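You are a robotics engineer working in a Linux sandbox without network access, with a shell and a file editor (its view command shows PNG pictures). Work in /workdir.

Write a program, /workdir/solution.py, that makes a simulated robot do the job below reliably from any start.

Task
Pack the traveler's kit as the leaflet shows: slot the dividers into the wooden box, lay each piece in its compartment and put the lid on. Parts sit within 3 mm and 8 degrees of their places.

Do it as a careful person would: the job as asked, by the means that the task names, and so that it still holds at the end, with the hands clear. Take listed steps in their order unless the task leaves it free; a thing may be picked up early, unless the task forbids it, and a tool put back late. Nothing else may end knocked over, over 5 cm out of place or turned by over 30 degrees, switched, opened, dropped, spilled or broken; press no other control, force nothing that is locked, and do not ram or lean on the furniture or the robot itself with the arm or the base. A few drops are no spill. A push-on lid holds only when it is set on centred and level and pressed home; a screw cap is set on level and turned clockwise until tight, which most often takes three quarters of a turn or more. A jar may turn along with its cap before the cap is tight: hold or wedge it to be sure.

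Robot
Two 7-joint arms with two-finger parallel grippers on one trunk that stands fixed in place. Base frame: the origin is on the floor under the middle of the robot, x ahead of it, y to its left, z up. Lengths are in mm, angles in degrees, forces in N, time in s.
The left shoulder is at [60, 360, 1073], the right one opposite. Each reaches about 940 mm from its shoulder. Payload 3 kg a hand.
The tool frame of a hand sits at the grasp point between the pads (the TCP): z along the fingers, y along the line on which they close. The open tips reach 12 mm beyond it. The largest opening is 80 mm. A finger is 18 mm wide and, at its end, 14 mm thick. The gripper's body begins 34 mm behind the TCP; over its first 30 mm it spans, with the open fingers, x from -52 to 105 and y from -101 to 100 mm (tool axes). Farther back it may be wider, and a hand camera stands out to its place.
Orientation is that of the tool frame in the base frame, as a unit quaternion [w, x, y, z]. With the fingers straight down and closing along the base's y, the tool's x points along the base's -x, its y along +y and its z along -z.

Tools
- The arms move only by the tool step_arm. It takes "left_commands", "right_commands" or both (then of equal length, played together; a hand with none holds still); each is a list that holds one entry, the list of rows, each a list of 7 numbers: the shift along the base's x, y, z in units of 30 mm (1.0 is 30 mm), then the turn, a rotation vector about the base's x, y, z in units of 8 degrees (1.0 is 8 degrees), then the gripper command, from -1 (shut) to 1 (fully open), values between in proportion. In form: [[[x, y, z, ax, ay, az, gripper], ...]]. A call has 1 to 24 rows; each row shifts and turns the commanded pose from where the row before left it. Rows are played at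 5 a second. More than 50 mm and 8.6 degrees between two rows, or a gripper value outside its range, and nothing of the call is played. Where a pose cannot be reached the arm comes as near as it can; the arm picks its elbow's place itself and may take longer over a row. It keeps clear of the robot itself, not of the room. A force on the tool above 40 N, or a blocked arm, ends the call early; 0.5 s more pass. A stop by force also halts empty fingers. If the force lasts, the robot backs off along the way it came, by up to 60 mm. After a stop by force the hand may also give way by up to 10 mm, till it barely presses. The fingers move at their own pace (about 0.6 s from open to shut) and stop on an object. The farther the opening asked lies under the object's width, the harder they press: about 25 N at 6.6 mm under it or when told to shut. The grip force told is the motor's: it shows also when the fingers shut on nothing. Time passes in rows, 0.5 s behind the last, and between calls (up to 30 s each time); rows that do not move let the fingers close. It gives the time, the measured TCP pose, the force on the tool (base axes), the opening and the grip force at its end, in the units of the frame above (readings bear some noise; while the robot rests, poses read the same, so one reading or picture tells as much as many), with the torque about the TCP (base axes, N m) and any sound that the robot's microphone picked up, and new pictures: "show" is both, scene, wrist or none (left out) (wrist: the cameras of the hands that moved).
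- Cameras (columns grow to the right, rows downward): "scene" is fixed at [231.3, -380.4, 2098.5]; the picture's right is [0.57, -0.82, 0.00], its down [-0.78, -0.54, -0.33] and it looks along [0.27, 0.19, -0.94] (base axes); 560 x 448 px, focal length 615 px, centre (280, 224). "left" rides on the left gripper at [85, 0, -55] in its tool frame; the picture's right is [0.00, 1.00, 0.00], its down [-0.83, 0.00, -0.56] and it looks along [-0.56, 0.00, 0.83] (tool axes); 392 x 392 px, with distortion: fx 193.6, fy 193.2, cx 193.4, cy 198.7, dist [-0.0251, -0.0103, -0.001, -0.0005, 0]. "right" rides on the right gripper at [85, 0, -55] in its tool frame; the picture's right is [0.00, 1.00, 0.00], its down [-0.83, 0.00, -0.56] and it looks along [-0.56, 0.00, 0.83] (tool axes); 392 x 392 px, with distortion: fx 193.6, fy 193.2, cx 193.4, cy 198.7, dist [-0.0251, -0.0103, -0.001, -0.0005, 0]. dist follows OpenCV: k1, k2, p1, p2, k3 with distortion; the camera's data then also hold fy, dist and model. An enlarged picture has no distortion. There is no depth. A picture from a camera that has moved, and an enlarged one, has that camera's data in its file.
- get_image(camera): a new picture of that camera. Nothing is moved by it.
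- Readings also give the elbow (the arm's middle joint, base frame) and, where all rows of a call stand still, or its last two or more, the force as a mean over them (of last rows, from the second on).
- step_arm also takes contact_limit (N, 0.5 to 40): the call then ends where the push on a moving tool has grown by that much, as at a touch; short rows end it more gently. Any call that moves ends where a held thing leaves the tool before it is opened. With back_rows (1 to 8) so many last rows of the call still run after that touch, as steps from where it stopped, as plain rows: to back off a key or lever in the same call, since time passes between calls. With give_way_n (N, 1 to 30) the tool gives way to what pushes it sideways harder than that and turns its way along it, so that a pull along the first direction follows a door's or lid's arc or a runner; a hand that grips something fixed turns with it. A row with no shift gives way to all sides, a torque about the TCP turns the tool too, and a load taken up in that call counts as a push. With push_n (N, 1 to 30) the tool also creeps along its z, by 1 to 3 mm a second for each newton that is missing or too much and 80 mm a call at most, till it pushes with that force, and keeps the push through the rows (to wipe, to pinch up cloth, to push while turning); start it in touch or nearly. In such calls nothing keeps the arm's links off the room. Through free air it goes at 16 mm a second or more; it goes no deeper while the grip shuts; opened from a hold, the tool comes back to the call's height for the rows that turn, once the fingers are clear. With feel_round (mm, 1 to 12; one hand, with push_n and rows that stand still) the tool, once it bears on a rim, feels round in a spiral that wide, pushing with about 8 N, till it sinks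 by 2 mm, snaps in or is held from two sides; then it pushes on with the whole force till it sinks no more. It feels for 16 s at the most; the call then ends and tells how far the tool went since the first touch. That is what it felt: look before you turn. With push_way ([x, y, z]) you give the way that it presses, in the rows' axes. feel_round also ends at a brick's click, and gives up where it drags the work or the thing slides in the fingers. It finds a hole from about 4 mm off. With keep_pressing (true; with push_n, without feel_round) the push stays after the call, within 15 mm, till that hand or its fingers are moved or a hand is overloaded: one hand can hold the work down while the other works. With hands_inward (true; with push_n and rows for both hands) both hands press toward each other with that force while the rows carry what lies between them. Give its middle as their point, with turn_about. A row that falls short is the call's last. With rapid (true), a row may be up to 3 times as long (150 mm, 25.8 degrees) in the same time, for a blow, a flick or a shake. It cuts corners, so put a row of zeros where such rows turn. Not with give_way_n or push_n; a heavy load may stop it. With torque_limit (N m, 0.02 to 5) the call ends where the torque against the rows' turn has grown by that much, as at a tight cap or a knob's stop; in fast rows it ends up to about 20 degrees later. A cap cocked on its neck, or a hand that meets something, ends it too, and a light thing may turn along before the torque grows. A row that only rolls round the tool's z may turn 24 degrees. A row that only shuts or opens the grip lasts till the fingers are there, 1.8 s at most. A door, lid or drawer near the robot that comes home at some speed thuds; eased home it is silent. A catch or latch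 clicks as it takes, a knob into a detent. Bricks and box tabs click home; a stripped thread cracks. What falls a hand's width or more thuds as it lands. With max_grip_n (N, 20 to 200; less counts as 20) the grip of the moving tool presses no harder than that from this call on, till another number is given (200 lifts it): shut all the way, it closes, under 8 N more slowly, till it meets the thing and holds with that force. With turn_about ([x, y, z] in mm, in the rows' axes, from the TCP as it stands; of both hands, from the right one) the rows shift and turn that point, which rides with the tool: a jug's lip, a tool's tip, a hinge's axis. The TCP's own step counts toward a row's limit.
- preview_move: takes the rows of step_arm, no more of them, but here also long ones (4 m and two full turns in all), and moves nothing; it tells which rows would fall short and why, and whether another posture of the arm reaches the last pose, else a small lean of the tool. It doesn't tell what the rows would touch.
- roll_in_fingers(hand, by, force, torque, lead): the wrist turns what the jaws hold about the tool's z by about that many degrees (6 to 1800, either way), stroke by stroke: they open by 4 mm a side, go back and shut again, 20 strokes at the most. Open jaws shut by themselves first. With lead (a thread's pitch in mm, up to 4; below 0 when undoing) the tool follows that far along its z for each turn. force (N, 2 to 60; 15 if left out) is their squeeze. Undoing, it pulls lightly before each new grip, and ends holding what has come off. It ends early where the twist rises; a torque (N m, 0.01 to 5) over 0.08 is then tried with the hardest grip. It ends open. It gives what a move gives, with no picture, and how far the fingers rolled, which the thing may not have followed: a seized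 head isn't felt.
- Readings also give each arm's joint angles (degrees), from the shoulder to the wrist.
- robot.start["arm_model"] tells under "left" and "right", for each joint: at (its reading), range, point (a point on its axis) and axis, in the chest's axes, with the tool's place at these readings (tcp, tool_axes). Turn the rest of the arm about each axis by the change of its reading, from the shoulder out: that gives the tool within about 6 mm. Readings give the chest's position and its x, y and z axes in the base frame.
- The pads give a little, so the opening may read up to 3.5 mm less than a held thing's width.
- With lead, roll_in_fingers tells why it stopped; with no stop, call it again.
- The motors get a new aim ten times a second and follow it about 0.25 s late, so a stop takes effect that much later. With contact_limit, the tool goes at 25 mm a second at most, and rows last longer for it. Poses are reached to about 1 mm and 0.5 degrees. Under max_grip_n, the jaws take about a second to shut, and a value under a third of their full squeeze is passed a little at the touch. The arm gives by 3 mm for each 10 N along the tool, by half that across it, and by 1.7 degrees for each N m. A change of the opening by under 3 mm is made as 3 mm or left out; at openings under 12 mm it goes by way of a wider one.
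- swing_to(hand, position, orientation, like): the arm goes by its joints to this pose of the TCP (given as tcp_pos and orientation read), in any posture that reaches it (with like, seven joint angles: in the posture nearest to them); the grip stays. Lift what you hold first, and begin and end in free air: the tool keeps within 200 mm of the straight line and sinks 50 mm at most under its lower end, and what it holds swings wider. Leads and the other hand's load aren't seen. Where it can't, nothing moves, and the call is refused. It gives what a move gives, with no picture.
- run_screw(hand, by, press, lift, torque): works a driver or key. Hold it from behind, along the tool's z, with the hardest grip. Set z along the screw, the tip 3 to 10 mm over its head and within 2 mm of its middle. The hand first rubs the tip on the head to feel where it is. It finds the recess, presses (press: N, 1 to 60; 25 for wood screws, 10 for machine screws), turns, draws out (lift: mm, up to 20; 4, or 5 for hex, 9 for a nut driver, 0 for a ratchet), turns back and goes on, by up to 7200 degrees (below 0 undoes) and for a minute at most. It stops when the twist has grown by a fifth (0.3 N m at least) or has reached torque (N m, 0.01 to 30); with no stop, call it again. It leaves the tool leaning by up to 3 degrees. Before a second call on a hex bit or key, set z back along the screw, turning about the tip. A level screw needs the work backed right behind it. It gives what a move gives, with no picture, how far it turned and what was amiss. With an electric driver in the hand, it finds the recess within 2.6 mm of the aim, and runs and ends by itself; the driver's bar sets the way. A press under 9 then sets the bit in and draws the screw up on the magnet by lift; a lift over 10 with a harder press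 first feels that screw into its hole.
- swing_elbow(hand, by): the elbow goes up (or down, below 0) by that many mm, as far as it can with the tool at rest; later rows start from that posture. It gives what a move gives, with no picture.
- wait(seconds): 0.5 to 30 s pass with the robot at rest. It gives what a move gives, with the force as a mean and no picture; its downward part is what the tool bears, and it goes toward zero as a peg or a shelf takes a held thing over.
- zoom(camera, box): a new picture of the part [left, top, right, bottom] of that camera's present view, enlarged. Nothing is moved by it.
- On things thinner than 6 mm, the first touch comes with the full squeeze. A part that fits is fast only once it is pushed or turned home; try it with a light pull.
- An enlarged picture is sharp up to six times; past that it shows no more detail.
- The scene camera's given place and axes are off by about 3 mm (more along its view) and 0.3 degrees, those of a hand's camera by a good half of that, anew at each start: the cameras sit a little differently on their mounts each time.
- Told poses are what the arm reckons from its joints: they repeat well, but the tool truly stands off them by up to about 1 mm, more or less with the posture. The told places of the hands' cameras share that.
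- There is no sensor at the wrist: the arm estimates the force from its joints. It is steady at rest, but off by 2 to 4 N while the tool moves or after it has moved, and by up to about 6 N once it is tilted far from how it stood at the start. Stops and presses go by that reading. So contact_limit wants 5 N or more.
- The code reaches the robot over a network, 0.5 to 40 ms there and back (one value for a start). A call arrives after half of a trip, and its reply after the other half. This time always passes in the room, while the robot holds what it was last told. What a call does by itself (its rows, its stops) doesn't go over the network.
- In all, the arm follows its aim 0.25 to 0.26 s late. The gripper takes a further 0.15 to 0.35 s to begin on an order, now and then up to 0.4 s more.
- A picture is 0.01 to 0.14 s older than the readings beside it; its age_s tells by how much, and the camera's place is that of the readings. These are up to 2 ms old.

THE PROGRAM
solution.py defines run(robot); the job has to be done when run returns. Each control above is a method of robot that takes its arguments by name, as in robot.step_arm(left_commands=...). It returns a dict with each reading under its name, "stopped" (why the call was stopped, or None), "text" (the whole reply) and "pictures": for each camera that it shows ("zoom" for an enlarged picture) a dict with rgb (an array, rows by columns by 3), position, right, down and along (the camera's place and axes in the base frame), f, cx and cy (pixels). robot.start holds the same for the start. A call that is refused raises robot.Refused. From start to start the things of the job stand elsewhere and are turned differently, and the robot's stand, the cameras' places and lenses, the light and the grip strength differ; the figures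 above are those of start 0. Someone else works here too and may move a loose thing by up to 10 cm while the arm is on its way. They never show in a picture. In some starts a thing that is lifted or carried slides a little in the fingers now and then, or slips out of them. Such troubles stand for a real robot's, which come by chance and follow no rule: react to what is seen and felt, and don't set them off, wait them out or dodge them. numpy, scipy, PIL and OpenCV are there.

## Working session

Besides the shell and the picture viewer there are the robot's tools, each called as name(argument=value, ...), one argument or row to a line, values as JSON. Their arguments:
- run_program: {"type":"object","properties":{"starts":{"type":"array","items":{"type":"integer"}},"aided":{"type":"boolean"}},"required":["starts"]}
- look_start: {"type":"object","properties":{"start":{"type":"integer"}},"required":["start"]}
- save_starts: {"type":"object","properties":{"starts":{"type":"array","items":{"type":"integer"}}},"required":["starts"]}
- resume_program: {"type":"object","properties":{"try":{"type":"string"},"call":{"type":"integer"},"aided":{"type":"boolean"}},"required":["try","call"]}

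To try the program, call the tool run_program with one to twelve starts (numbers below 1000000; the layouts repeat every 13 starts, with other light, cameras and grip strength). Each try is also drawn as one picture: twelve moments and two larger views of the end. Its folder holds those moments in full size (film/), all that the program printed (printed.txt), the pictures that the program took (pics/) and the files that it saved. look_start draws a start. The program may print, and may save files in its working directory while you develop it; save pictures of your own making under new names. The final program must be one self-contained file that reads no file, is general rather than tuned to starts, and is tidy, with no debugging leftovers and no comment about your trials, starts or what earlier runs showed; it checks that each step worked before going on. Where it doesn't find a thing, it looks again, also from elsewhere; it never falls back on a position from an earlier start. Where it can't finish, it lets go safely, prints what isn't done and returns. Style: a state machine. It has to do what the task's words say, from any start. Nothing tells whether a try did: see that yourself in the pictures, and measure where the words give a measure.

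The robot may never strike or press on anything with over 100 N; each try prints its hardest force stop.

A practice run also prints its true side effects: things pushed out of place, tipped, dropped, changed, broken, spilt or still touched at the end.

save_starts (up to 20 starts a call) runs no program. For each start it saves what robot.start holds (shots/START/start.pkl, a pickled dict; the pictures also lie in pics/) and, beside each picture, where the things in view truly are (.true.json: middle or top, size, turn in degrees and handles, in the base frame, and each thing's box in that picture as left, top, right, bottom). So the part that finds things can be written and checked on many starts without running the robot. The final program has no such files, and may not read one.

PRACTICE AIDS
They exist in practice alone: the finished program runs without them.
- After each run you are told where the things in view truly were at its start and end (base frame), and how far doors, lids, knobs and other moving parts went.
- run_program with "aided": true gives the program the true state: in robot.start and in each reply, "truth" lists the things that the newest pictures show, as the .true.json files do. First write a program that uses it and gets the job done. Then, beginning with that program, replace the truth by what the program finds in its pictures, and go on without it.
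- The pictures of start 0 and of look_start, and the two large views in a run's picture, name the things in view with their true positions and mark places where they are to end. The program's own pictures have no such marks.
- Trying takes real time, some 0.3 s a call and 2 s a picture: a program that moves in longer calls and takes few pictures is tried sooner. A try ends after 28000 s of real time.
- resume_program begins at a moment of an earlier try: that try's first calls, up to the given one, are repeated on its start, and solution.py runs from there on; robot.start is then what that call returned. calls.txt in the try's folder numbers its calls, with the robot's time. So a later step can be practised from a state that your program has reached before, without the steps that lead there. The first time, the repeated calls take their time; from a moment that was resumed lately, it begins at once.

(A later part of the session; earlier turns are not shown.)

```bash
cd /workdir; sed -n 276,448p dev/p5.py
```

```text
        box = self.check_box()
        if name in PIECES:
            view = self.arm.look(apply(box @ frame((*PLACES[name][:2, 3], RIM)), at_height(oblong(96, 80), 0)), 0.05)
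            closer, quality = fit([view], "box", box, 2, 0, fittings=DIVIDERS)
            box = closer if quality > SEEN else box
        return box @ PLACES[name]

    def tool_for(self, place, height=0.0, turn=0.0):
        """The tool's pose with the held thing so high over its place, and turned."""
        return place @ frame((0, 0, height), turn) @ inverse(self.held)

    def place_of_held(self):
        """The held thing's place, the way round that was planned."""
        places = [self.world.place(self.name) @ frame(yaw=yaw) for yaw in own_turns(self.name)]
        return min(places, key=lambda place: abs(wrap(yaw_of(place) - yaw_of(self.move.leave @ self.held))))

    def let_go(self, opening):
        self.world.poses[self.name] = self.left_at[self.name] = self.arm.pose @ self.held
        self.held = None
        self.arm.grip(opening, 3)

    def set_down(self):
        """Returns the held thing to where it was taken."""
        arm = self.arm
        for aside in (0, 1.2, -1.2):
            spot = self.taken_at @ frame((0, aside, 0))
            self.arm.travel(shifted(spot, 20 * UP), 25)
            if arm.touch(spot, 8) < 4:
                break
        self.let_go(self.move.opening)

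    def done_with(self, name):
        """Counts a thing as packed but not yet checked; before the lid goes on, all pieces are checked again."""
        self.todo.remove(name)
        self.unchecked.insert(0, name)
        if self.todo == ["lid"]:
            self.unchecked += [other for other in PIECES[::-1] if other not in (name, "teal tape")]
        self.set_box(self.world.poses["box"])

    def not_done(self, name):
        self.unchecked = []
        self.passed.discard(name)
        self.todo = [other for other in PLACES if other in self.todo or other == name]

    # ---- states

    def begin(self):
        self.use("right")
        return self.survey

    def survey(self):
        """Finds the table's borders and all things that are not yet packed."""
        if self.name == "lid" and self.world.poses.get("lid", frame())[2, 3] > TABLE + 5:
            return self.seek_lid
        if self.held is None:
            self.use("right")
            self.arm.opening = 80
        name, known, views = self.name, self.world.poses if self.world else {}, []
        wanted = [other for other in self.todo if self.held is None or other != name]
        for outlooks in OUTLOOKS:
            for outlook in outlooks:
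                self.arm.travel(upright(*outlook))
                views.append(self.masked(self.arm.zoom(78, 0, 230)))
            if not known:
                self.find_borders(views)
            box = self.find_box(views, known.get("box"))
            if not known:  # more exactly, now that the camera's mount is known
                self.find_borders(views)
            self.world.poses = {}
            self.set_box(box)
            self.find_things(views, wanted, known)
            for other in [other for other in wanted if other in known and other in (name, *DIVIDERS)]:
                if other in DIVIDERS and other in self.left_at:
                    self.find_stray(other, self.left_at[other])
                elif other == "key" or other not in self.world.poses:
                    self.find_stray(other, known[other])
                elif other == name != "lid" and self.setbacks[name] > 2:  # it may not lie as things do at first
                    self.find_stray(name, self.world.poses[name])
            known = {**known, **self.world.poses}
            missing = [other for other in wanted if other not in self.world.poses]
            if not missing:
                break
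        else:
            self.world.poses = known
            raise Setback(f"the {missing[0]} was not found")
        if "long divider" in wanted:
            self.inspect("long divider")
        self.arranged = False
        if self.held is None:
            return self.choose
        within_reach = np.isfinite(strain(self.arm.hand, self.tool_for(self.place_of_held())))
        return self.deliver if within_reach and self.hitches < 3 else self.put_back

    def choose(self):
        """Picks the next step and the thing for it."""
        if self.unchecked:
            return self.verify
        if not self.todo:
            return self.finish
        if not self.arranged:
            self.arranged, self.box_goal, self.to_clear = True, None, []
            if not self.world.serves(self.todo, 2):
                plan = self.world.box_goal(self.todo) or self.world.box_goal(self.todo[:1])
                self.box_goal, self.to_clear = plan or (None, [])
        if self.box_goal is not None and not self.to_clear:
            return self.slide_box
        clearing = bool(self.to_clear)
        self.name = self.to_clear.pop(0) if clearing else self.todo[0]
        self.attempts[self.name] += 1
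        if self.attempts[self.name] > MOST_ATTEMPTS:
            return self.finish
        if self.name != "lid":
            self.inspect(self.name)
        return self.plan_clearing if clearing else self.plan_packing

    def plan_packing(self):
        """Finds a way to take the thing straight to its place."""
        name = self.name
        self.move = self.world.packing(name)
        if not self.move:
            return self.plan_clearing
        self.use(self.move.hand)
        if name == "lid" and not self.arm.calibrated:
            self.world.poses[name] = self.calibrate_on(name, self.world.poses[name])[1]
            return self.plan_packing
        if name in DIVIDERS:
            self.deliver = self.hand_over if lies_flat(self.world.poses[name]) else self.level
        else:
            self.deliver = self.fit_lid if name == "lid" else self.lay
        return self.fetch

    def plan_clearing(self):
        """Finds a way to get a piece to a better spot, or names another that has to go first."""
        name, world = self.name, self.world
        if name in PIECES and not inside(world.poses["box"], world.poses[name]):
            self.move = world.staging(name, self.box_goal)
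            if self.move:
                self.deliver = self.stage
                return self.fetch
            ways = world.fetching(name)
            if not ways and self.box_goal is None and self.doubts["room"] < 2 and world.without("box").fetching(name):
                self.doubts["room"] += 1
                self.box_goal, self.to_clear = world.box_goal(self.todo, name) or (None, [])
                if self.box_goal is not None:
                    return self.choose
            self.move = world.pulling(name) if not ways or self.doubts["way"] else None
            if self.move:
                self.arranged = self.box_goal is None
                return self.hook if "tape" in name else self.drag
        if name == "first short divider" and world.packing(twin := "second short divider"):
            world.poses[name], world.poses[twin] = world.poses[twin], world.poses[name]
            self.left_at[twin] = self.left_at.pop(name, world.poses[twin])
            return self.choose
        blocker = world.blocker(name)
        if not blocker:
            self.doubts["way"] += 1
            raise Setback(f"no way to the {name} was found")
        self.to_clear[:0] = [blocker, name] if self.box_goal is not None else [blocker]
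        return self.choose

    def slide_box(self):
        """Pulls the box by a wall to where all its places can be reached."""
        self.use("right")
        arm = self.arm
        self.arm.travel(self.vantage(self.world.poses["box"][:3, 3], 170, 0))
        self.check_box()
        move = self.world.sliding(self.box_goal)
        if not move:
            raise Setback("no way to the box was found")
        arm.opening = move.opening
        self.arm.travel(aloft(move.take))
        self.check_box(8, leniency=0.25)
        if arm.touch(move.take, 8) > 2.5 or not 3 < arm.grip(0) < 8:
```

```bash
cd /workdir; cat dev/p2.py
```

```text
# ----------------------------------------------------------------------------------- seeing

CAMERA_PLACE = np.array([85.0, 0.0, -55.0])
CAMERA_AXES = np.array([[0, 1, 0], [-0.8264, 0, -0.5632], [-0.5632, 0, 0.8264]])
GAMMA = 1.5
HUES = {  # hue, its tolerance, least and greatest saturation, in log colour ratios
    "red": (-5, 13, 0.58, 9), "pink": (24, 24, 0.2, 0.72), "wood": (-50, 26, 0.17, 9),
    "yellow": (-74, 17, 0.2, 9), "green": (-148, 20, 0.13, 9), "teal": (180, 17, 0.3, 9),
    "blue": (122, 28, 0.16, 9),
}


def soft_step(value, width):
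    return np.clip(0.5 + value / (2 * width), 0, 1)


def hand_blocks(opening):
    """The gripper's body and fingers as blocks (x, y, length, width, bottom, top) in the tool frame."""
    layers = ((-0.3, 15.5, -5, 13), (1, 25, -18, -5), (7, 35, -36, -18))
    fingers = [block(21, outer - inner, high, 0, side * (opening + inner + outer) / 2, low)
               for side in (-1, 1) for inner, outer, low, high in layers]
    return [block(68, 220, -34, bottom=-76), *fingers]


def blocked(eye, points, pose, blocks):
    """Which of the points the blocks at this pose hide from the eye."""
    back = inverse(pose)
    eye, rays = apply(back, eye), apply(back, points) - apply(back, eye)
    rays = np.where(np.abs(rays) < 1e-6, 1e-6, rays)
    hidden = np.zeros(len(points), bool)
    for x, y, length, width, bottom, top in blocks:
        first = (np.array([x - length / 2, y - width / 2, bottom]) - eye) / rays
        second = (np.array([x + length / 2, y + width / 2, top]) - eye) / rays
        enter, leave = np.minimum(first, second).max(1), np.maximum(first, second).min(1)
        hidden |= (enter + 0.003 < leave) & (enter < 0.993) & (leave > 0)
    return hidden


def in_sight(tool, points, screens):
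    """Which points the camera would see, past the (pose, blocks) screens, with the hand at this pose."""
    local = (apply(inverse(tool), points) - CAMERA_PLACE) @ CAMERA_AXES.T
    seen = (np.abs(local[:, :2]) < 0.9 * local[:, 2:]).all(1)
    for pose, blocks in [(tool, hand_blocks(20)), *screens]:
        seen &= ~blocked(apply(tool, CAMERA_PLACE), points, pose, blocks)
    return seen


class View:
    """An enlarged picture of a hand camera, with the state of that hand."""

    def __init__(self, picture, tool, opening, mount, cast):
        self.tool, self.mount, self.cast = tool, mount, cast
        self.screens = [(tool, hand_blocks(opening))]
        self.told = frame(apply(tool, CAMERA_PLACE))  # from the tool's reading, so that camera and fingers agree
        self.told[:3, :3] = np.transpose([picture[axis] for axis in ("right", "down", "along")])
        self.focal, self.centre = picture["f"], np.array([picture["cx"], picture["cy"]]) - 0.5
        light = np.log(cv2.GaussianBlur(picture["rgb"].astype(np.float32), (0, 0), 0.7) + 12)
        self.tones = np.dstack([light.mean(2), light[..., 0] - light[..., 1], light[..., 2] - light[..., 1]])
        self.size = np.array(self.tones.shape[1::-1])

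    def camera(self, mount=None):
        """The camera's pose, corrected by how it truly sits on its mount."""
        seat = self.tool @ frame(CAMERA_PLACE)
        return seat @ (self.mount if mount is None else mount) @ inverse(seat) @ self.told

    def project(self, points, mount=None):
        local = apply(inverse(self.camera(mount)), points)
        return self.focal * local[:, :2] / np.maximum(local[:, 2:], 1e-3) + self.centre

    def shows(self, points, screens=()):
        """Which points lie in the picture, clear of the hand and of the (pose, blocks) screens."""
        pixels = self.project(points)
        seen = ((pixels > 3) & (pixels < self.size - 4)).all(1)
        for pose, blocks in [*self.screens, *screens]:
            seen[seen] = ~blocked(self.camera()[:3, 3], points[seen], pose, blocks)
        return seen

    def sample(self, pixels, image=None):
        image = self.tones if image is None else image
        count = pixels.size // 2
        rows = np.resize(np.clip(pixels, -9, 9999).astype(np.float32), (count // 1000 + 1, 1000, 2))
        values = cv2.remap(image, rows, None, cv2.INTER_LINEAR, borderMode=cv2.BORDER_REPLICATE)
        return values.reshape(-1, *image.shape[2:])[:count].reshape(pixels.shape[:-1] + image.shape[2:])

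    def colour(self, name, tones):
        """For each of these tones, how much it is of that colour, from 0 to 1."""
        chroma = tones[..., 1:] - self.cast
        saturation = np.linalg.norm(chroma, axis=-1)
        if name in HUES:
            hue, tolerance, least, most = HUES[name]
            off = np.abs(wrap(np.degrees(np.arctan2(chroma[..., 1], chroma[..., 0])) - hue))
            return soft_step(tolerance - off, 5) * soft_step(np.minimum(saturation - least, most - saturation), 0.06)
        grey = np.median(tones[saturation <= max(0.12, saturation.min()), 0])
        return soft_step(0.2 - saturation, 0.05) * soft_step(tones[..., 0] - grey - 0.25, 0.1)


def table_cast(views):
    """The colour ratios of the bare grey table, which show the camera's cast."""
    points = grid(span(580, 880, 8), span(-480, 220, 8), [TABLE])
    chroma = np.vstack([view.sample(view.project(points[view.shows(points)]))[:, 1:] for view in views])
    cast = np.median(chroma, axis=0)
    for radius in (0.3, 0.15, 0.1, 0.1):
        cast = np.median(chroma[np.linalg.norm(chroma - cast, axis=1) < radius], axis=0)
    return cast


def edge_profiles(view, pixels, normals, reach, golden):
    """How sharply the picture changes along each normal, and its brightness, at every half pixel within reach."""
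    steps = np.arange(-reach - 1, reach + 1.1, 0.5)
    across = pixels[:, None] + steps[:, None] * normals[:, None]
    along = normals[:, None, ::-1] * [1, -1]
    tones = sum(view.sample(across + side * along) for side in (-1.5, 0, 1.5)) / 3
    change = (tones[:, 4:] - tones[:, :-4]) * np.float32([1.0, 1.3, 1.3])
    change = np.maximum(-1.5 * change[..., 2], 0) if golden else np.linalg.norm(change, axis=-1)
    return np.stack([np.maximum(change - 0.8 * cv2.blur(change, (21, 1)), 0), tones[:, 2:-2, 0], change], -1)


def facing(edges, eye):
    sight = unit(eye - edges[:, :3])
    return np.maximum((edges[:, 6:9] * sight).sum(1), (edges[:, 9:] * sight).sum(1)) > 0.06


def edge_evidence(views, edges, place, values, screens, radius, golden):
    """Edge profiles at the model's visible edge points, and how each value shifts these points."""
    profiles, slopes = [], []
    for view in views:
        pose, mount = place(view, values)
        points = apply(pose, edges[:, :3])
        keep = facing(edges, apply(inverse(pose), view.camera()[:3, 3])) & view.shows(points, screens(pose))
        if not keep.any():
            continue
        pixels = view.project(points[keep], mount)
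        tangents = view.project(apply(pose, edges[keep, :3] + 0.1 * edges[keep, 3:6]), mount) - pixels
        normals = unit(tangents)[:, ::-1] * [1, -1]
        columns = []
        for nudge in np.eye(len(values)) * 0.01:
            pose, mount = place(view, values + nudge)
            columns.append(((view.project(apply(pose, edges[keep, :3]), mount) - pixels) * normals).sum(1) / 0.01)
        slopes.append(np.column_stack(columns))
        profiles.append(edge_profiles(view, pixels, normals, radius, golden))
    if not slopes:
        return np.zeros(0), np.zeros(0)
    return np.vstack(profiles), np.vstack(slopes)


def best_shift(profiles, slopes, ranges):
    """The change of the values, within their ranges, that lays most model points on edges."""
    random = np.random.default_rng(0)
    strength = profiles / (profiles + 0.06)
    count, middle = len(profiles), profiles.shape[1] // 2
    scale = np.minimum(np.sqrt((slopes ** 2).mean(0)) * ranges, middle / 2)
    trials = random.uniform(-1, 1, (2500, len(ranges)))
    trials[0] = 0
    for blur in np.geomspace(max(scale.max() / 10, 1.0), 0.6, 5):
        smooth = cv2.GaussianBlur(strength, (0, 1), 2 * blur)
        index = np.rint(2 * (trials * ranges) @ slopes.T).astype(int) + middle
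        scores = smooth[np.arange(count), np.clip(index, 0, 2 * middle)].mean(1)
        best = trials[np.argsort(-scores)[:60]]
        spread = random.normal(size=(1200, len(ranges))) * np.minimum(blur / np.maximum(scale, 1e-6), 0.4)
        trials = np.clip(np.vstack([best, np.tile(best, (20, 1)) + spread]), -1, 1)
    return best[0] * ranges


def align(views, edges, place, ranges, screens=lambda pose: (), golden=False):
    """Finds the values for which place(view, values) -> (pose, mount) lays the edges on the pictures.

    Returns them with the share of the visible edge points that the pictures bear out.
    """
    ranges = np.asarray(ranges, float)
    values = np.zeros(len(ranges))
    for radius, share in ((60, 1.0), (24, 0.25)):
        profiles, slopes = edge_evidence(views, edges, place, values, screens, radius, golden)
        if len(slopes) < 10:
            return values, 0.0
        values += best_shift(profiles[..., 0], slopes, share * ranges)
    for radius in (3, 2, 2):
        profiles, slopes = edge_evidence(views, edges, place, values, screens, radius, golden)
        if len(slopes) < 10:
            return values, 0.0
        sharpness, light, change = profiles.transpose(2, 0, 1)
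        strength = sharpness.max(1) / (sharpness.max(1) + 0.06)
        change = change * np.exp(GAMMA * (light - light[:, :1]))  # in log tones an edge shifts to its dark side
        peaks = np.maximum(change - 0.7 * change.max(1, keepdims=True), 0) + 1e-9
        offsets = peaks @ np.linspace(-radius, radius, peaks.shape[1]) / peaks.sum(1)
        change = np.zeros(len(values))
        for _ in range(4):
            weights = strength ** 2 / (1 + ((offsets - slopes @ change) / 0.6) ** 2)
            stiffness = 4 / ranges ** 2
            change = np.linalg.solve(slopes.T @ (slopes * weights[:, None]) + np.diag(stiffness),
                                     slopes.T @ (weights * offsets) - stiffness * values)
        values += change
    scale = views[0].focal / np.linalg.norm((views[0].camera() - place(views[0], values)[0])[:3, 3])
    borne = (np.abs(offsets - slopes @ change) < np.clip(0.55 * scale, 1, 1.5)) & (strength > 0.33)
    stakes = slopes[:, :2] ** 2
    return values, float(min(borne.mean(), 2 * (borne @ stakes / stakes.sum(0)).min()))


CELL = 2.0
CORNER = np.array([480.0, -720.0])
SHAPE = (280, 560)


def cell_points(z):
    return at_height(grid(np.arange(SHAPE[0]), np.arange(SHAPE[1])) * CELL + CORNER, z)


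def cells_of(points):
    """The index of the cells in which the points lie."""
    cells = np.rint((points[..., :2] - CORNER) / CELL).astype(int).clip(0, np.array(SHAPE) - 1)
    return cells[..., 0], cells[..., 1]


def paint(raster, outline, value, corner=CORNER, cell=CELL):
    corners = np.rint((outline[:, :2] - corner)[:, ::-1] / cell * 16).astype(np.int32)
    return cv2.fillPoly(raster, [corners], float(value), shift=4)


def footprint(name, pose, margin=0.0):
    return apply(pose, at_height(KINDS[name].outline(margin), 0))[:, :2]


def corners_of(name, pose):
    outline = KINDS[name].outline()
    return apply(pose, np.vstack([at_height(outline, 0), at_height(outline, KINDS[name].size[2])]))


def colour_map(views, colour, z):
    """How much of that colour the pictures show in each cell of the level plane at z."""
    points = cell_points(z)
    total, count = np.zeros((2, len(points)), np.float32)
    for view in views:
        seen = view.shows(points)
        total[seen] += view.sample(view.project(points[seen]), view.colour(colour, view.tones))
        count += seen
    return (total / np.maximum(count, 1)).reshape(SHAPE)


def search(views, kind, allowed, base=TABLE):
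    """The level pose, with its middle in an allowed cell, at which the patches match best, and the match."""
    maps = {colour: colour_map(views, colour, base + kind.face) for colour in {p[1] for p in kind.patches}}
    half = int(max(np.linalg.norm(p[0], axis=1).max() for p in kind.patches) / CELL) + 2
    best = (-np.inf, None)
    for yaw in np.arange(0, kind.turn, 3 if kind.size[0] > 100 else 7.5) if kind.turn else [0.0]:
        match = 0
        for colour, plane in maps.items():
            weights = np.zeros((2 * half + 1,) * 2, np.float32)
            for outline, _, weight in [p for p in kind.patches if p[1] == colour]:
                paint(weights, apply(frame(yaw=yaw), at_height(outline, 0)), weight, -half * CELL)
            for weight in set(np.unique(weights)) - {0}:
                weights[weights == weight] /= (weights == weight).sum()
            match = match + cv2.filter2D(plane, -1, weights, borderType=cv2.BORDER_CONSTANT)
        match = np.where(allowed, match, -9)
        cell = np.unravel_index(match.argmax(), SHAPE)
        if match[cell] > best[0]:
            best = float(match[cell]), frame((*(CORNER + CELL * np.array(cell)), base), yaw)
    return best[1], best[0]


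def likely_spots(views, name, untried):
    """The few poses, each with its match, at which the colours suggest that thing; they are struck off the cells."""
    for _ in range(3):
        pose, match = search(views, KINDS[name], untried > 0)
        if match < 0.3:
            return
        yield pose, match
        paint(untried, footprint(name, pose, 10), 0)


def border(plane, starts, yaws, sideways):
    """The line through one of the starts past which the plane's value rises most.

    It is given as a pose whose x points across the line, at one of the yaws.
    """
    best = (-np.inf, None)
    for yaw in yaws:
        offsets = apply(frame(yaw=yaw), grid([-10, -6, -2, 2, 6, 10], sideways, [0]))[:, :2]
        values = plane[cells_of(starts[:, None] + offsets)].reshape(len(starts), 2, -1).mean(2)
        rise = values[:, 1] - values[:, 0]
        if rise.max() > best[0]:
            best = float(rise.max()), frame((*starts[rise.argmax()], TABLE), yaw)
    return best[1]


def box_model(fittings):
    """The edges and blocks of the box with these dividers in it."""
    edges, blocks = [KINDS["box"].edges], list(WALLS)
    for name in fittings:
        place, length = PLACES[name], KINDS[name].size[0]
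        top = rim(oblong(length, 3), 22, 4).reshape(-1, 4, 3) @ place[:3, :3].T
        edges.append(top.reshape(-1, 12) + np.pad(place[:3, 3], (0, 9)))
        blocks.append(block(*np.abs(place[:2, :2] @ (length, 3)), FLOOR + 22, *place[:2, 3]))
    return np.vstack(edges), blocks


def fit(views, name, pose, shift=4.0, turn=4.0, rise=0.0, lean=0.0, screens=(), fittings=()):
    """The pose near the given one that fits the pictures best, and how well it does.

    shift and lean may be pairs: along and across the thing, and lengthwise and sideways.
    """
    edges, own = box_model(fittings) if name == "box" else (KINDS[name].edges, [])
    ranges = np.array([*np.broadcast_to(shift, 2), rise, turn, *np.broadcast_to(lean, 2)], float)
    middle = upper_face(pose) if lies_flat(pose) else frame((0, 0, KINDS[name].face))

    def place(_, values):
        change = np.zeros(6)
        change[ranges > 0] = values
        return pose @ middle @ frame(change[:3], *change[3:]) @ inverse(middle), None

    values, quality = align(views, edges, place, ranges[ranges > 0], lambda at: [(at, own), *screens],
                            KINDS[name].golden)
    return place(None, values)[0], quality


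def exposed(views, name, pose, screens):
    """How far a fit at that pose can be trusted: less and less as more of the thing would be out of sight."""
    edges = KINDS[name].edges
    top = apply(pose, edges[edges[:, 11] > 0, :3])
    return min(1.0, np.mean([view.shows(top, screens).mean() for view in views]) / 0.9) ** 2


def traces(view, name, pose):
    """Where a thing's edges show in the picture, and which way they run there."""
    edges = KINDS[name].edges
    edges = edges[facing(edges, apply(inverse(pose), view.camera()[:3, 3]))]
    pixels = view.project(apply(pose, edges[:, :3]))
    return pixels, unit(view.project(apply(pose, edges[:, :3] + edges[:, 3:6])) - pixels)


def accounted_for(views, name, pose, others):
    """The share of a thing's edges that, at this pose, would only be those of the other things."""
    shares = []
    for view in views:
        pixels, ways = traces(view, name, pose)
        known, known_ways = map(np.vstack, zip(*(traces(view, *other) for other in others.items())))
        off = pixels[:, None] - known
        along, across = (np.abs((off * way).sum(-1)) for way in (known_ways, known_ways[:, ::-1] * [1, -1]))
        shares.append(((along < 5) & (across < 2) & (np.abs(ways @ known_ways.T) > 0.97)).any(1).mean())
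    return np.mean(shares)


def wooden(views, name, pose, screens):
    """From 0 to 1, how well the colours bear out a divider at this pose; a face seen edge-on tells nothing."""
    points = apply(pose, grid(np.linspace(-0.47, 0.47, 30) * KINDS[name].size[0], [0], span(3, 19, 4)))
    wood = face = 0.3 * len(points)
    for view in views if name in DIVIDERS else ():
        weights = np.abs(unit(points - view.camera()[:3, 3]) @ pose[:3, 1]) * view.shows(points, screens)
        wood += weights @ view.colour("wood", view.sample(view.project(points)))
        face += weights.sum()
    return min(wood / face / 0.8, 1.0)


def best_of(fits, views, name, screens):
    """The best of these (pose, quality) fits, with the quality that is left once hidden parts are allowed for."""
    fits = [(pose, quality * exposed(views, name, pose, screens)) for pose, quality in fits]
    return max(fits, key=lambda found: found[1])


def fit_held(views, name, tool, held):
    """Like fit for a thing in the jaws, where it can only slide and pivot between the pads. Poses are the tool's."""
    ranges = [6, 6, 6, 1.2, 4 if name == "lid" else 0.5]

    def place(_, values):
        return tool @ frame((values[0], values[3], values[1]), 0, values[2]) @ held @ frame(yaw=values[4]), None

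    values, quality = align(views, KINDS[name].edges, place, ranges, golden=KINDS[name].golden)
    return inverse(tool) @ place(None, values)[0], quality


def balance(heights, along):
    """The height of the middle, and the slope, at which a beam comes to rest on the ground heights along it."""
    slopes = span(-0.4, 0.4, 0.02)
    middles = np.array([(heights - slope * along).max(-1) for slope in slopes])
    return middles.min(0), slopes[middles.argmin(0)]


def come_to_rest(length, pose, ground):
    """How a long thing lies if it is let down from this pose onto the ground, given as a height for each cell."""
    pose, along = laid_on(0, pose), span(-length / 2, length / 2, 2)
    height, slope = balance(ground[cells_of(apply(pose, grid(along, [0], [0])))], along)
    return shifted(pose, height * UP) @ frame(pitch=-np.degrees(np.arctan(slope)))


def flat_spots(views, length, start, ground):
    """The likeliest poses of a flat divider near the start: two long edges with an even band between."""
    def strength(first, second):
        change = np.linalg.norm(first - second, axis=-1)
        return (change / (change + 0.1)).mean(-1)

    steps, along = grid(span(-60, 60, 12), span(-90, 90, 2), span(-50, 50, 2)), np.linspace(-0.47, 0.47, 16) * length
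    middles, yaws = apply(start, at_height(steps[:, :2], 0)), yaw_of(start) + steps[:, 2]
    lines = middles[:, None] + along[:, None] * heading(yaws)[:, None]
    heights, slopes = balance(cv2.dilate(ground, np.ones((5, 5)))[cells_of(lines)], along)
    lines[..., 2] = heights[:, None] + 3 + slopes[:, None] * along
    for view in views:
        sides = [lines + side * heading(yaws + 90)[:, None] for side in (-13, -8.5, 8.5, 13)]
        tones = [view.sample(view.project(side.reshape(-1, 3))).reshape(lines.shape) for side in sides]
        merit = np.minimum(strength(*tones[:2]), strength(*tones[2:])) - strength(*tones[1:3])
        for _ in range(5):
            best = merit.argmax()
            merit[(np.abs(steps - steps[best]) < (20, 9, 7)).all(1)] = -1
            face = frame(lines[best].mean(0), yaws[best], -np.degrees(np.arctan(slopes[best])))
            yield face @ inverse(upper_face(frame(roll=90)))


def fit_flat(views, name, pose, screens):
    """Like fit for a flat divider and a rough guess; its notches tell which way round it lies."""
    def notched(pose):
        lines = [apply(pose, grid(span(x - 5, x + 5, 0.4), [upper_face(pose)[1, 3]], [z])) for x, z in NOTCHES[name]]
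        return sum(np.ptp(view.sample(view.project(line))[:, 0]) for view in views for line in lines)

    for ranges in ((16, 6), 4, 8, (6, 25)), (4, 2, 3, (2, 10)):
        pose, quality = fit(views, name, pose, *ranges, screens)
    turns = [frame((0, 0, 11), yaw, pitch) @ frame((0, 0, -11)) for yaw, pitch in grid((0, 180), (0, 180))]
    return max((pose @ turn for turn in turns), key=notched), quality


def rummage(views, name, start, ground, screens):
    """The poses, each with its fit, at which a thing that fell from the start pose onto the ground may lie."""
    kind, tries = KINDS[name], []
    if name in DIVIDERS or name == "key":
        for x, y in grid((-16, 0, 16), (-32, -16, 0, 16, 32)):
            for length in (kind.size[0], 20):  # its ends may have caught on something or not
                guess = come_to_rest(length, start @ frame((x, y, 0)), ground)
                tries += [fit(views, name, guess @ frame(yaw=yaw), 9, 10, 4, (4, 0), screens)
                          for yaw in np.arange(0, kind.turn, 180)]
    if name in DIVIDERS:
        leaning = [pose @ frame((0, 0, 22), roll=roll) @ frame((0, 0, -22))
                   for pose, _ in sorted(tries, key=lambda found: -found[1])[:5] for roll in (-50, 50)]
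        guesses = [*flat_spots(views, kind.size[0], start, ground), *leaning]
        return tries + [fit_flat(views, name, guess, screens) for guess in guesses]
    near = paint(np.zeros(SHAPE, np.uint8), disc(220, *start[:2, 3]), 1) > 0
    if name == "lid":
        for base in TABLE + np.array([0, 22, 38]):
            guess = search(views, kind, near, base)[0]
            for pitch, roll in grid((-14, 0, 14), (-24, -12, 0, 12, 24)) if base > TABLE else [(0, 0)]:
                rough, _ = fit(views, name, guess @ frame(pitch=pitch, roll=roll), 16, 6, 10, 7)
                tries.append(fit(views, name, rough, 5, 2, 5, 3))
        return tries
    support = cv2.dilate(ground, np.ones((15, 15)))
    for base in TABLE + np.array([0, 10, 22, 38]):
        guess = search(views, kind, near & (ground < base + 7) & (support > base - 9), base)[0]
        lean = 12, 0 if name == "key" else 12
        tries.append(fit(views, name, guess, 7, 8 if kind.turn else 0, 7, lean, screens))
    return tries


def end_sign(views, name, pose, screens=()):
    """Above 0 if the pictures show the thing lying this way round, below 0 if the other way, else 0."""
    def evidence(at):
        if name == "stamp box":  # the stamp at +x is the bluer one
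            lines = [grid(span(5, 16, 1), span(-9, 9, 1), [16])]
            measure = lambda tones: tones[:, 2].mean() + 0.5 * tones[:, 1].mean()
        else:
            lines = KINDS[name].marks
            measure = lambda tones: np.abs(tones[4:] - 2 * tones[2:-2] + tones[:-4]).mean()
        values = [measure(view.sample(view.project(apply(at, line)))) for view in views for line in lines
                  if view.shows(apply(at, line), screens).all()]
        return np.mean(values) if values else np.nan
    return float(np.nan_to_num(evidence(pose) - evidence(pose @ frame(yaw=180))))


def seal_turn(view, pose):
    """By how much a tin's seal is turned from this pose, told by the lobes of its wax."""
    rays = heading(np.arange(360))[:, None] * np.arange(18.8, 14, -0.1)[:, None] + (0, 0, 13.7)
    tones = view.sample(view.project(apply(pose, rays.reshape(-1, 3)))).reshape(360, -1, 3)
    saturation = np.linalg.norm(tones[..., 1:] - view.cast, axis=-1)
    wax = np.maximum.accumulate(saturation > np.percentile(saturation, [15, 85]).mean(), axis=1)
    likeness = np.fft.rfft(wax.sum(1)) * np.fft.rfft(SEAL).conj()
    likeness[:3] = 0  # size, centring and slant say nothing about the turn
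    return float(np.fft.irfft(likeness).argmax())


def seal_relief(view, pose, radius):
    """The lines pressed into a tin's seal, as seen from straight above and nearly free of the lighting."""
    steps = span(-radius, radius, 0.2)
    tones = view.sample(view.project(apply(pose, grid(steps, steps, [15])))).reshape(len(steps), -1, 3)
    slope = np.sqrt((cv2.Sobel(tones, -1, 1, 0) ** 2 + cv2.Sobel(tones, -1, 0, 1) ** 2).sum(-1))
    slope /= slope + cv2.GaussianBlur(slope, (0, 0), 4) + 1e-6
    return cv2.GaussianBlur(slope, (0, 0), 1) - cv2.GaussianBlur(slope, (0, 0), 3)


def seal_moved(first, second, held):
    """Whether a tin, held at that pose in the tool frame, has turned or slid between two views."""
    now, turns = seal_relief(second, second.tool @ held, 15), np.arange(-12, 13)
    before = [seal_relief(first, first.tool @ held @ frame(yaw=turn), 9) for turn in turns]
    matches = np.array([cv2.matchTemplate(now, relief, cv2.TM_CCOEFF_NORMED) for relief in before])
    turn, *cell = np.unravel_index(matches.argmax(), matches.shape)
    return abs(turns[turn]) > 3 or np.linalg.norm(np.subtract(cell, matches.shape[1] // 2)) * 0.2 > 2


def identify(views, name, pose, shift, screens=()):
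    """Like fit, but also finds which way round the thing lies."""
    if "tin" in name:
        for _ in range(2):
            pose, _ = fit(views, name, pose, shift, 0, screens=screens)
            pose = pose @ frame(yaw=seal_turn(views[0], pose))
        return fit(views, name, pose, 2, 0, screens=screens)
    if name == "key":
        tries = [fit(views, name, pose @ frame(yaw=yaw), shift, 8, screens=screens) for yaw in (0, 180)]
        return fit(views, name, best_of(tries, views, name, screens)[0], 3, 2, screens=screens)
    pose, quality = fit(views, name, pose, shift, 8 if KINDS[name].turn else 0, screens=screens)
    return pose @ frame(yaw=180 * (end_sign(views, name, pose, screens) < 0)), quality


def calibrate(views, name, pose):
    """From pictures of one thing with the hand turned differently: its pose and how the camera truly sits."""
    def place(_, values):
        return pose @ frame((*values[:2], 0), values[2]), frame(values[3:6], *values[6:])

    own = WALLS if name == "box" else []
    values, quality = align(views, KINDS[name].edges, place, [5, 5, 2, 7, 7, 7, 0.5, 0.5, 0.5], lambda at: [(at, own)])
    return *place(None, values), quality
```

```bash
cd /workdir; cat dev/dbg.py; cat dev/t/rum.py; grep -n "lid" dev/p1.py; cat dev/xlid2.py
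```

```text
# ======== development logging ========
import pickle, traceback, time as _time
_LOG = {'pics': [], 'fits': []}
_NOW = {'truth': None, 't': 0}
_f = open('log.txt', 'w')
def _p(*a):
    print('%6.1f' % _NOW['t'], *a, file=_f, flush=True)
_TN = {'box':'keepsake box','lid':'keepsake box lid','divider rest':'divider rest','key rest':'key rest','long divider':'long divider','first short divider':'short divider','second short divider':'short divider','bee tin':'bee seal tin','tree tin':'tree seal tin','teal tape':'teal washi tape','stamp box':'postage stamp box','pink tickets':'pink ticket bundle','manila tags':'manila tag bundle','red tape':'red washi tape','key':'little brass key'}
_OUT = []
_INJ = []
def print(*a, file=None, flush=False):
    import builtins
    if file is None:
        _p('>>', *a); _OUT.append(('%.0f ' % _NOW['t'] if 'Setb' in str(a[0]) else '') + ' '.join(map(str, a))[:110])
    else: builtins.print(*a, file=file, flush=flush)
class _Spy:
    def __init__(s, r): s.r = r; s.start = r.start; s.Refused = r.Refused; s.n = 0
    def __getattr__(s, k):
        def call(**kw):
            P = _NOW.get('P')
            if k == 'step_arm' and P is not None and P.held is not None and _INJ and P.name == _INJ[0][0] and _NOW['state'] == _INJ[0][1]:
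                _INJ[0][2] -= len(kw[P.arm.hand + '_commands'][0])
                if _INJ[0][2] <= 0:
                    h = P.arm.hand + '_commands'; rows = kw[h][0]; rows = rows[:max(len(rows) + _INJ[0][2], 1)]
                    _p('INJECT', _INJ.pop(0)); w = P.arm.width
                    s.r.step_arm(**{h: [rows + [[0] * 6 + [(w + 9) / 40 - 1]] * 3]})
                    rep = s.r.step_arm(**{h: [[[0] * 6 + [-1]] * 3]}); s.n += 2
                    rep['stopped'] = 'the held thing left the tool'; _NOW['t'] = rep['t']
                    return rep
            try: rep = getattr(s.r, k)(**kw); s.n += 1
            except s.Refused as e: _p('REFUSED', k, e); raise
            _NOW['t'] = rep.get('t', _NOW['t'])
            if rep.get('truth'): _NOW['truth'] = rep['truth']
            if k not in ('zoom', 'preview_move', 'wait'):
                h = kw.get('hand') or ('left' if 'left_commands' in kw else 'right')
                rows = kw.get(h + '_commands', [[]])[0]
                w, x, y, z = rep[h + '_orientation']; R = Rotation.from_quat([x, y, z, w]).as_matrix()
                _p(f"#{s.n} {k[:5]} {h[0]} n{len(rows)}", rep[h + '_tcp_pos'], 'yaw %.1f lean %.1f' % (np.degrees(np.arctan2(-R[0, 1], R[1, 1])), lean_of(R)), 'w', rep[h + '_width'], 'F', rep[h + '_ft_force'], 'q', np.round([*rep[h + '_joint angles'], rep[h + '_elbow'][1]]).astype(int).tolist(), {a: b for a, b in kw.items() if 'commands' not in a and a not in ('hand', 'position', 'orientation', 'like')} or '', rep['stopped'] or ('SHORT ' + rep['text'].split('as the arm can')[1][:90] if 'out of reach' in rep['text'] else ''), [l for l in rep['text'].split('\n') if 'sound' in l or 'heard' in l] or '')
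            return rep
        return call
_vi = View.__init__
def _vinit(s, picture, tool, opening, mount, cast):
    _vi(s, picture, tool, opening, mount, cast); s.id = len(_LOG['pics'])
    d = {k: v for k, v in picture.items() if k != 'rgb'}
    d.update(png=cv2.imencode('.png', picture['rgb'])[1], tcp=tool[:3, 3].copy(), R=tool[:3, :3].copy(), w=opening, truth=_NOW['truth'], t=_NOW['t'], cast=cast)
    _LOG['pics'].append(d)
View.__init__ = _vinit
_fit = fit
_QUIET = [0]
def _tr(name, pose, views):
    c = apply(pose, (0, 0, KINDS[name].size[2] / 2))
    L = [t for t in (_LOG['pics'][views[-1].id]['truth'] or []) if t['name'] == _TN.get(name) and 'size' in t]
    if not L: return ''
    t = min(L, key=lambda t: np.linalg.norm(c - t['centre']))
    return 'err %s %.1f tilt %s' % (np.round(c - t['centre'], 1), wrap(yaw_of(pose) - t['yaw']), t['tilt'])
def _rec(kind, views, name, pose, out, q, a, k):
    _LOG['fits'].append(dict(kind=kind, name=name, views=[v.id for v in views], mount=views[0].mount.copy(), init=pose, out=out, q=q, a=a, k=k))
    d = inverse(pose) @ out
    _p(f"  {kind}{len(_LOG['fits'])-1} {name} v{[v.id for v in views]} q{q:.2f}", np.round(out[:3, 3], 1), '%.1f/%.1f' % (yaw_of(out), lean_of(out)), 'moved', np.round(d[:3, 3], 1), '%.1f' % yaw_of(d), _tr(name, out, views))
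def fit(views, name, pose, *a, **k):
    out, q = _fit(views, name, pose, *a, **k)
    if not _QUIET[0]: _rec('fit', views, name, pose, out, q, a, k)
    return out, q
_fh = fit_held
def fit_held(views, name, tool, held, *a, **k):
    out, q = _fh(views, name, tool, held, *a, **k)
    _rec('held', views, name, tool @ held, tool @ out, q, a, k)
    _LOG['fits'][-1].update(tool=tool, held=held)
    d = out @ inverse(held); _p('     slip xyz', np.round(d[:3, 3], 1), 'pitch %.1f' % rotation_vector(d[:3, :3])[1])
    return out, q
_identify = identify
def identify(views, name, pose, *a, **k):
    _QUIET[0] += 1
    try: out, q = _identify(views, name, pose, *a, **k)
    finally: _QUIET[0] -= 1
    _rec('ident', views, name, pose, out, q, a, k)
    return out, q
_fd = Packer.find_dividers
def _find(s, *a, **k):
    _QUIET[0] += 1
    try: r = _fd(s, *a, **k)
    finally: _QUIET[0] -= 1
    _p('  dividers', {n[:5]: np.round([*p[:2, 3], yaw_of(p)]).tolist() for n, p in r.items()}); return r
Packer.find_dividers = _find
_rum = rummage
def rummage(views, name, start, *a):
    _QUIET[0] += 1
    try: tries = _rum(views, name, start, *a)
    finally: _QUIET[0] -= 1
    _LOG.setdefault('rum', []).append(dict(name=name, views=[v.id for v in views], mount=views[0].mount.copy(), start=start, poses=dict(_NOW['P'].world.poses), ground=a[0].astype(np.float16), screens=a[1]))
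    for flat in (0, 1):
        others = {n: p for n, p in _NOW['P'].world.poses.items() if n != name}
        some = [(p, q - accounted_for(views, name, p, others)) for p, q in tries if lies_flat(p) == flat]
        if some: out, q = best_of(some, views, name, a[1]); _rec('rummage', views, name, start, out, q, (), {})
    return tries
_es = end_sign
def end_sign(views, name, pose, *a):
    v = _es(views, name, pose, *a); _p('  sign', name, round(v, 3)); return v
_sm = seal_moved
def seal_moved(*a):
    v = _sm(*a); _p('  seal moved', v); return v
_cal = calibrate
def calibrate(views, name, pose):
    r = _cal(views, name, pose); _p('  cal', np.round(r[1][:3, 3], 2), np.round(rotation_vector(r[1][:3, :3]), 2), round(r[2], 2), _tr(name, r[0], views)); return r
def _wrap_state(n):
    f = getattr(Packer, n)
    def g(s):
        _p('STATE', n, s.name or ''); _NOW['P'] = s; _NOW['state'] = n
        try: return f(s)
        except Setback as e: _p('SETBACK', e); raise
    g.__name__ = n; setattr(Packer, n, g)
_src = [n for n in Packer.__dict__ if callable(Packer.__dict__[n]) and Packer.__dict__[n].__code__.co_argcount == 1 and not (Packer.__dict__[n].__code__.co_flags & 12) and n not in ('park','glance','packed','follow_piece','follow_divider','place_of_held','hover','set_down','line_up','box_stands','grasp') and not n.startswith('_')]
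for _n in _src: _wrap_state(_n)
MOST_SETBACKS = 6
_mp = Packer.pinpoint
def _mp2(s, name, place):
    pose, q = _mp(s, name, place)
    if _NOW['state'] == 'verify':
        off = inverse(place) @ pose
        if q < SEEN - 0.1: print(name[:6], 'unseen')
        else:
            _p('  off', name, off[:3, 3].round(1), '%.1f lean %.1f' % (yaw_of(off), lean_of(off)))
            if name in PIECES and (np.hypot(*off[:2, 3]) > 1.95 or abs(yaw_of(off)) > 5.2): print('%.0f' % _NOW['t'], name[:4], off[:2, 3].round(1), round(yaw_of(off)))
    return pose, q
Packer.pinpoint = _mp2
_run = run
def run(robot):
    import builtins
    t0 = _time.process_time()
    try: (globals().get('experiment') or _run)(_Spy(robot))
    except Exception:
        _p(traceback.format_exc()); _OUT.append(traceback.format_exc()[-300:])
    finally:
        pickle.dump(_LOG, open('log.pkl', 'wb'))
        builtins.print('\n'.join(_OUT)[-1200:]); builtins.print('pics', len(_LOG['pics']), 'cpu %.0f' % (_time.process_time() - t0))
exec(open('/workdir/dev/t/show.py').read().split("\nif __name__")[0])
import multiprocessing as mp
TN.update({'first short divider':'short divider','second short divider':'short divider'})
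def job(a):
    r,i=a; L=loadrun(r); f=L['rum'][i]; name=f['name']; cast=table_cast([mkview(p) for p in L['pics'][:3]])
    vs=[mkview(dict(L['pics'][v],cast=cast),f['mount']) for v in f['views']]; t0=time.time()
    others={n:p for n,p in f['poses'].items() if n!=name}
    tries=rummage(vs,name,f['start'],f['ground'].astype(np.float32),f['screens'])
    tries=[(p,(q-accounted_for(vs,name,p,others))*exposed(vs,name,p,f['screens'])) for p,q in tries]
    old=max(tries,key=lambda t:t[1]); tries=[(p,q*wooden(vs,name,p,f['screens'])) for p,q in tries]
    T=[t for t in L['pics'][f['views'][-1]]['truth'] if t['name']==TN[name] and 'size' in t]
    def err(p):
        c=apply(p,(0,0,KINDS[name].size[2]/2)); t=min(T,key=lambda t:np.linalg.norm(c-t['centre'])); return c-t['centre'],t
    if not T: return f'{r} {i} no truth'
    p,q=max(tries,key=lambda t:t[1]); e,t=err(p)
    wrong=max([q for p,q in tries if np.linalg.norm(err(p)[0])>8],default=0)
    return f"{r[:3]}/{r[-3:]} {i} {name[:5]} q{q:.2f} wrong {wrong:.2f} err {e.round(1)} tilt {np.degrees(np.arccos(p[2,2])):.0f}/{t['tilt']} wood {wooden(vs,name,p,f['screens']):.2f} | old q{old[1]:.2f} err {np.linalg.norm(err(old[0])[0]):.0f} wood {wooden(vs,name,old[0],f['screens']):.2f}"
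if __name__=='__main__':
    J=[]
    for pat in sys.argv[1:]:
      for d in sorted(glob.glob('/workdir/runs/'+pat+'*')):
        r=d.split('/')[-1]; L=pickle.load(open(d+'/log.pkl','rb')); seen=[]
        for i,f in enumerate(L.get('rum',[])):
            T=sorted(tuple(t['centre']) for t in L['pics'][f['views'][-1]]['truth'] or [] if t['name']==TN[f['name']] and 'size' in t)
            key=(f['name'],np.array(T).mean(0) if T else np.zeros(3))
            if any(k[0]==key[0] and np.linalg.norm(k[1]-key[1])<4 for k in seen): continue
            seen.append(key); J.append((r,i))
    with mp.Pool(2) as P:
        for s in P.imap(job,J): print(s,flush=True)
119:    "lid": Kind((237, 147, 11), np.vstack([rim(oblong(237, 147), 11, 4), rim(oblong(214, 124), 11, 4)]),
159:    "lid": frame((0, 0, RIM - LIP)),
MOST_SETBACKS = 12
def experiment(robot):
    st = dict(robot.r.wait(seconds=0.5)); st['pictures'] = {h: robot.r.get_image(camera=h)['pictures'][h] for h in ('left', 'right')}
    robot.start = st
    rng = np.random.default_rng(int(abs(st['right_tcp_pos'][0]) * 10 + abs(st['right_tcp_pos'][1]) * 1000) + 0)
    for lo, hi in ((5, 14), (3, 12), (10, 26), (14, 34)): _INJ.append(['lid', 'fit_lid', int(rng.integers(lo, hi))])
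    print(str([i[2] for i in _INJ]))
    P = Packer(robot); P.todo = ['lid']; P.arm = P.right
    P.arm.move(aloft(P.arm.aim))
    state = P.survey
    while state:
        try: state = state()
        except (Setback, robot.Refused) as e:
            print(f"Setback: {e}."); state = P.recover
    print(P.todo)
```

```bash
cd /workdir; for r in 056_start137 057_start45 058_start66; do echo == $r; cat runs/$r/printed.txt | head -20; grep -n -i "rummage\|seek_lid\|find_stray" runs/$r/log.txt | cut -c1-170 | head -30; done
```

```text
== 056_start137
[6, 9, 18, 16]
841 Setback: the held thing slipped out of the fingers.
902 Setback: the held thing slipped out of the fingers.
957 Setback: the held thing slipped out of the fingers.
1011 Setback: the held thing slipped out of the fingers.
[]
pics 29 cpu 60
83: 845.1 STATE seek_lid lid
91: 859.6   rummage17 lid v[10, 11] q0.87 [754.6  63.5 762.6] 99.0/10.7 moved [-3.4 -0.4 22.6] -0.8 err [ -0.4  -2.5 -11. ] -180.0 tilt 11
121: 905.6 STATE seek_lid lid
129: 919.4   rummage19 lid v[13, 14] q0.66 [753.3 -72.5 779.1] 101.8/0.7 moved [-1.2  0.7 39.1] -0.1 err [  0.3   0.6 -11.4] 179.8 tilt 0
160: 961.3 STATE seek_lid lid
167: 974.2   rummage25 lid v[18, 19] q0.82 [ 765.5 -179.3  778.1] 105.4/3.3 moved [-0.7 -0.2 38.1] -0.1 err [  1.3   0.5 -11.4] -179.6 tilt 4
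199:1016.1 STATE seek_lid lid
205:1028.2   rummage31 lid v[23, 24] q0.46 [ 776.9 -125.4  773. ] 105.8/0.1 moved [-0.8 -0.3 33. ] -0.1 err [ -0.1  -0.4 -11.5] 179.8 tilt 0
== 057_start45
[10, 9, 25, 16]
1119 Setback: the lid is not where it was.
1178 Setback: the held thing slipped out of the fingers.
1242 Setback: the held thing slipped out of the fingers.
[]
pics 25 cpu 38
117:1182.3 STATE seek_lid lid
124:1195.4   rummage25 lid v[14, 15] q0.84 [735.1 -20.2 763.9] 90.6/11.5 moved [-0.2 -4.9 23.9] -0.2 err [  1.   -3.1 -10.7] 179.6 tilt 12
164:1246.5 STATE seek_lid lid
171:1259.6   rummage31 lid v[19, 20] q0.85 [ 731.1 -104.3  776.5] 80.2/3.8 moved [ 2.1 -1.6 36.5] -0.0 err [  1.8   0.  -12. ] -179.8 tilt 4
== 058_start66
[9, 3, 18, 22]
850 Setback: the lid is not where it was.
910 Setback: the held thing slipped out of the fingers.
961 Setback: the held thing slipped out of the fingers.
1018 Setback: the held thing slipped out of the fingers.
1020 Setback: the held thing slipped out of the fingers.
1070 Setback: the held thing slipped out of the fingers.
[]
pics 33 cpu 57
121: 914.0 STATE seek_lid lid
129: 928.3   rummage25 lid v[14, 15] q0.75 [755.   64.8 766.8] 88.9/13.1 moved [-0.8 -0.5 26.8] 1.8 err [-2.  -0.5 -9.9] 179.9 tilt 13
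154: 965.2 STATE seek_lid lid
161: 978.4   rummage27 lid v[17, 18] q0.81 [721.3  48.2 770.2] 98.0/14.9 moved [-1.4  0.9 30.2] 2.3 err [ -1.7  -0.9 -10.5] -180.0 tilt 15
199:1024.4 STATE seek_lid lid
204:1034.3   rummage33 lid v[22, 23] q0.63 [667.5 -54.5 778.6] 122.7/3.0 moved [-1.  -0.7 38.6] 0.1 err [  1.2   0.5 -11.9] 179.7 tilt 3
241:1079.2 STATE seek_lid lid
247:1090.1   rummage39 lid v[27, 28] q0.70 [667.1 -54.  778.9] 122.5/2.9 moved [-0.4 -1.1 38.9] 0.0 err [  1.9   1.  -11.6] -179.5 tilt 3
```

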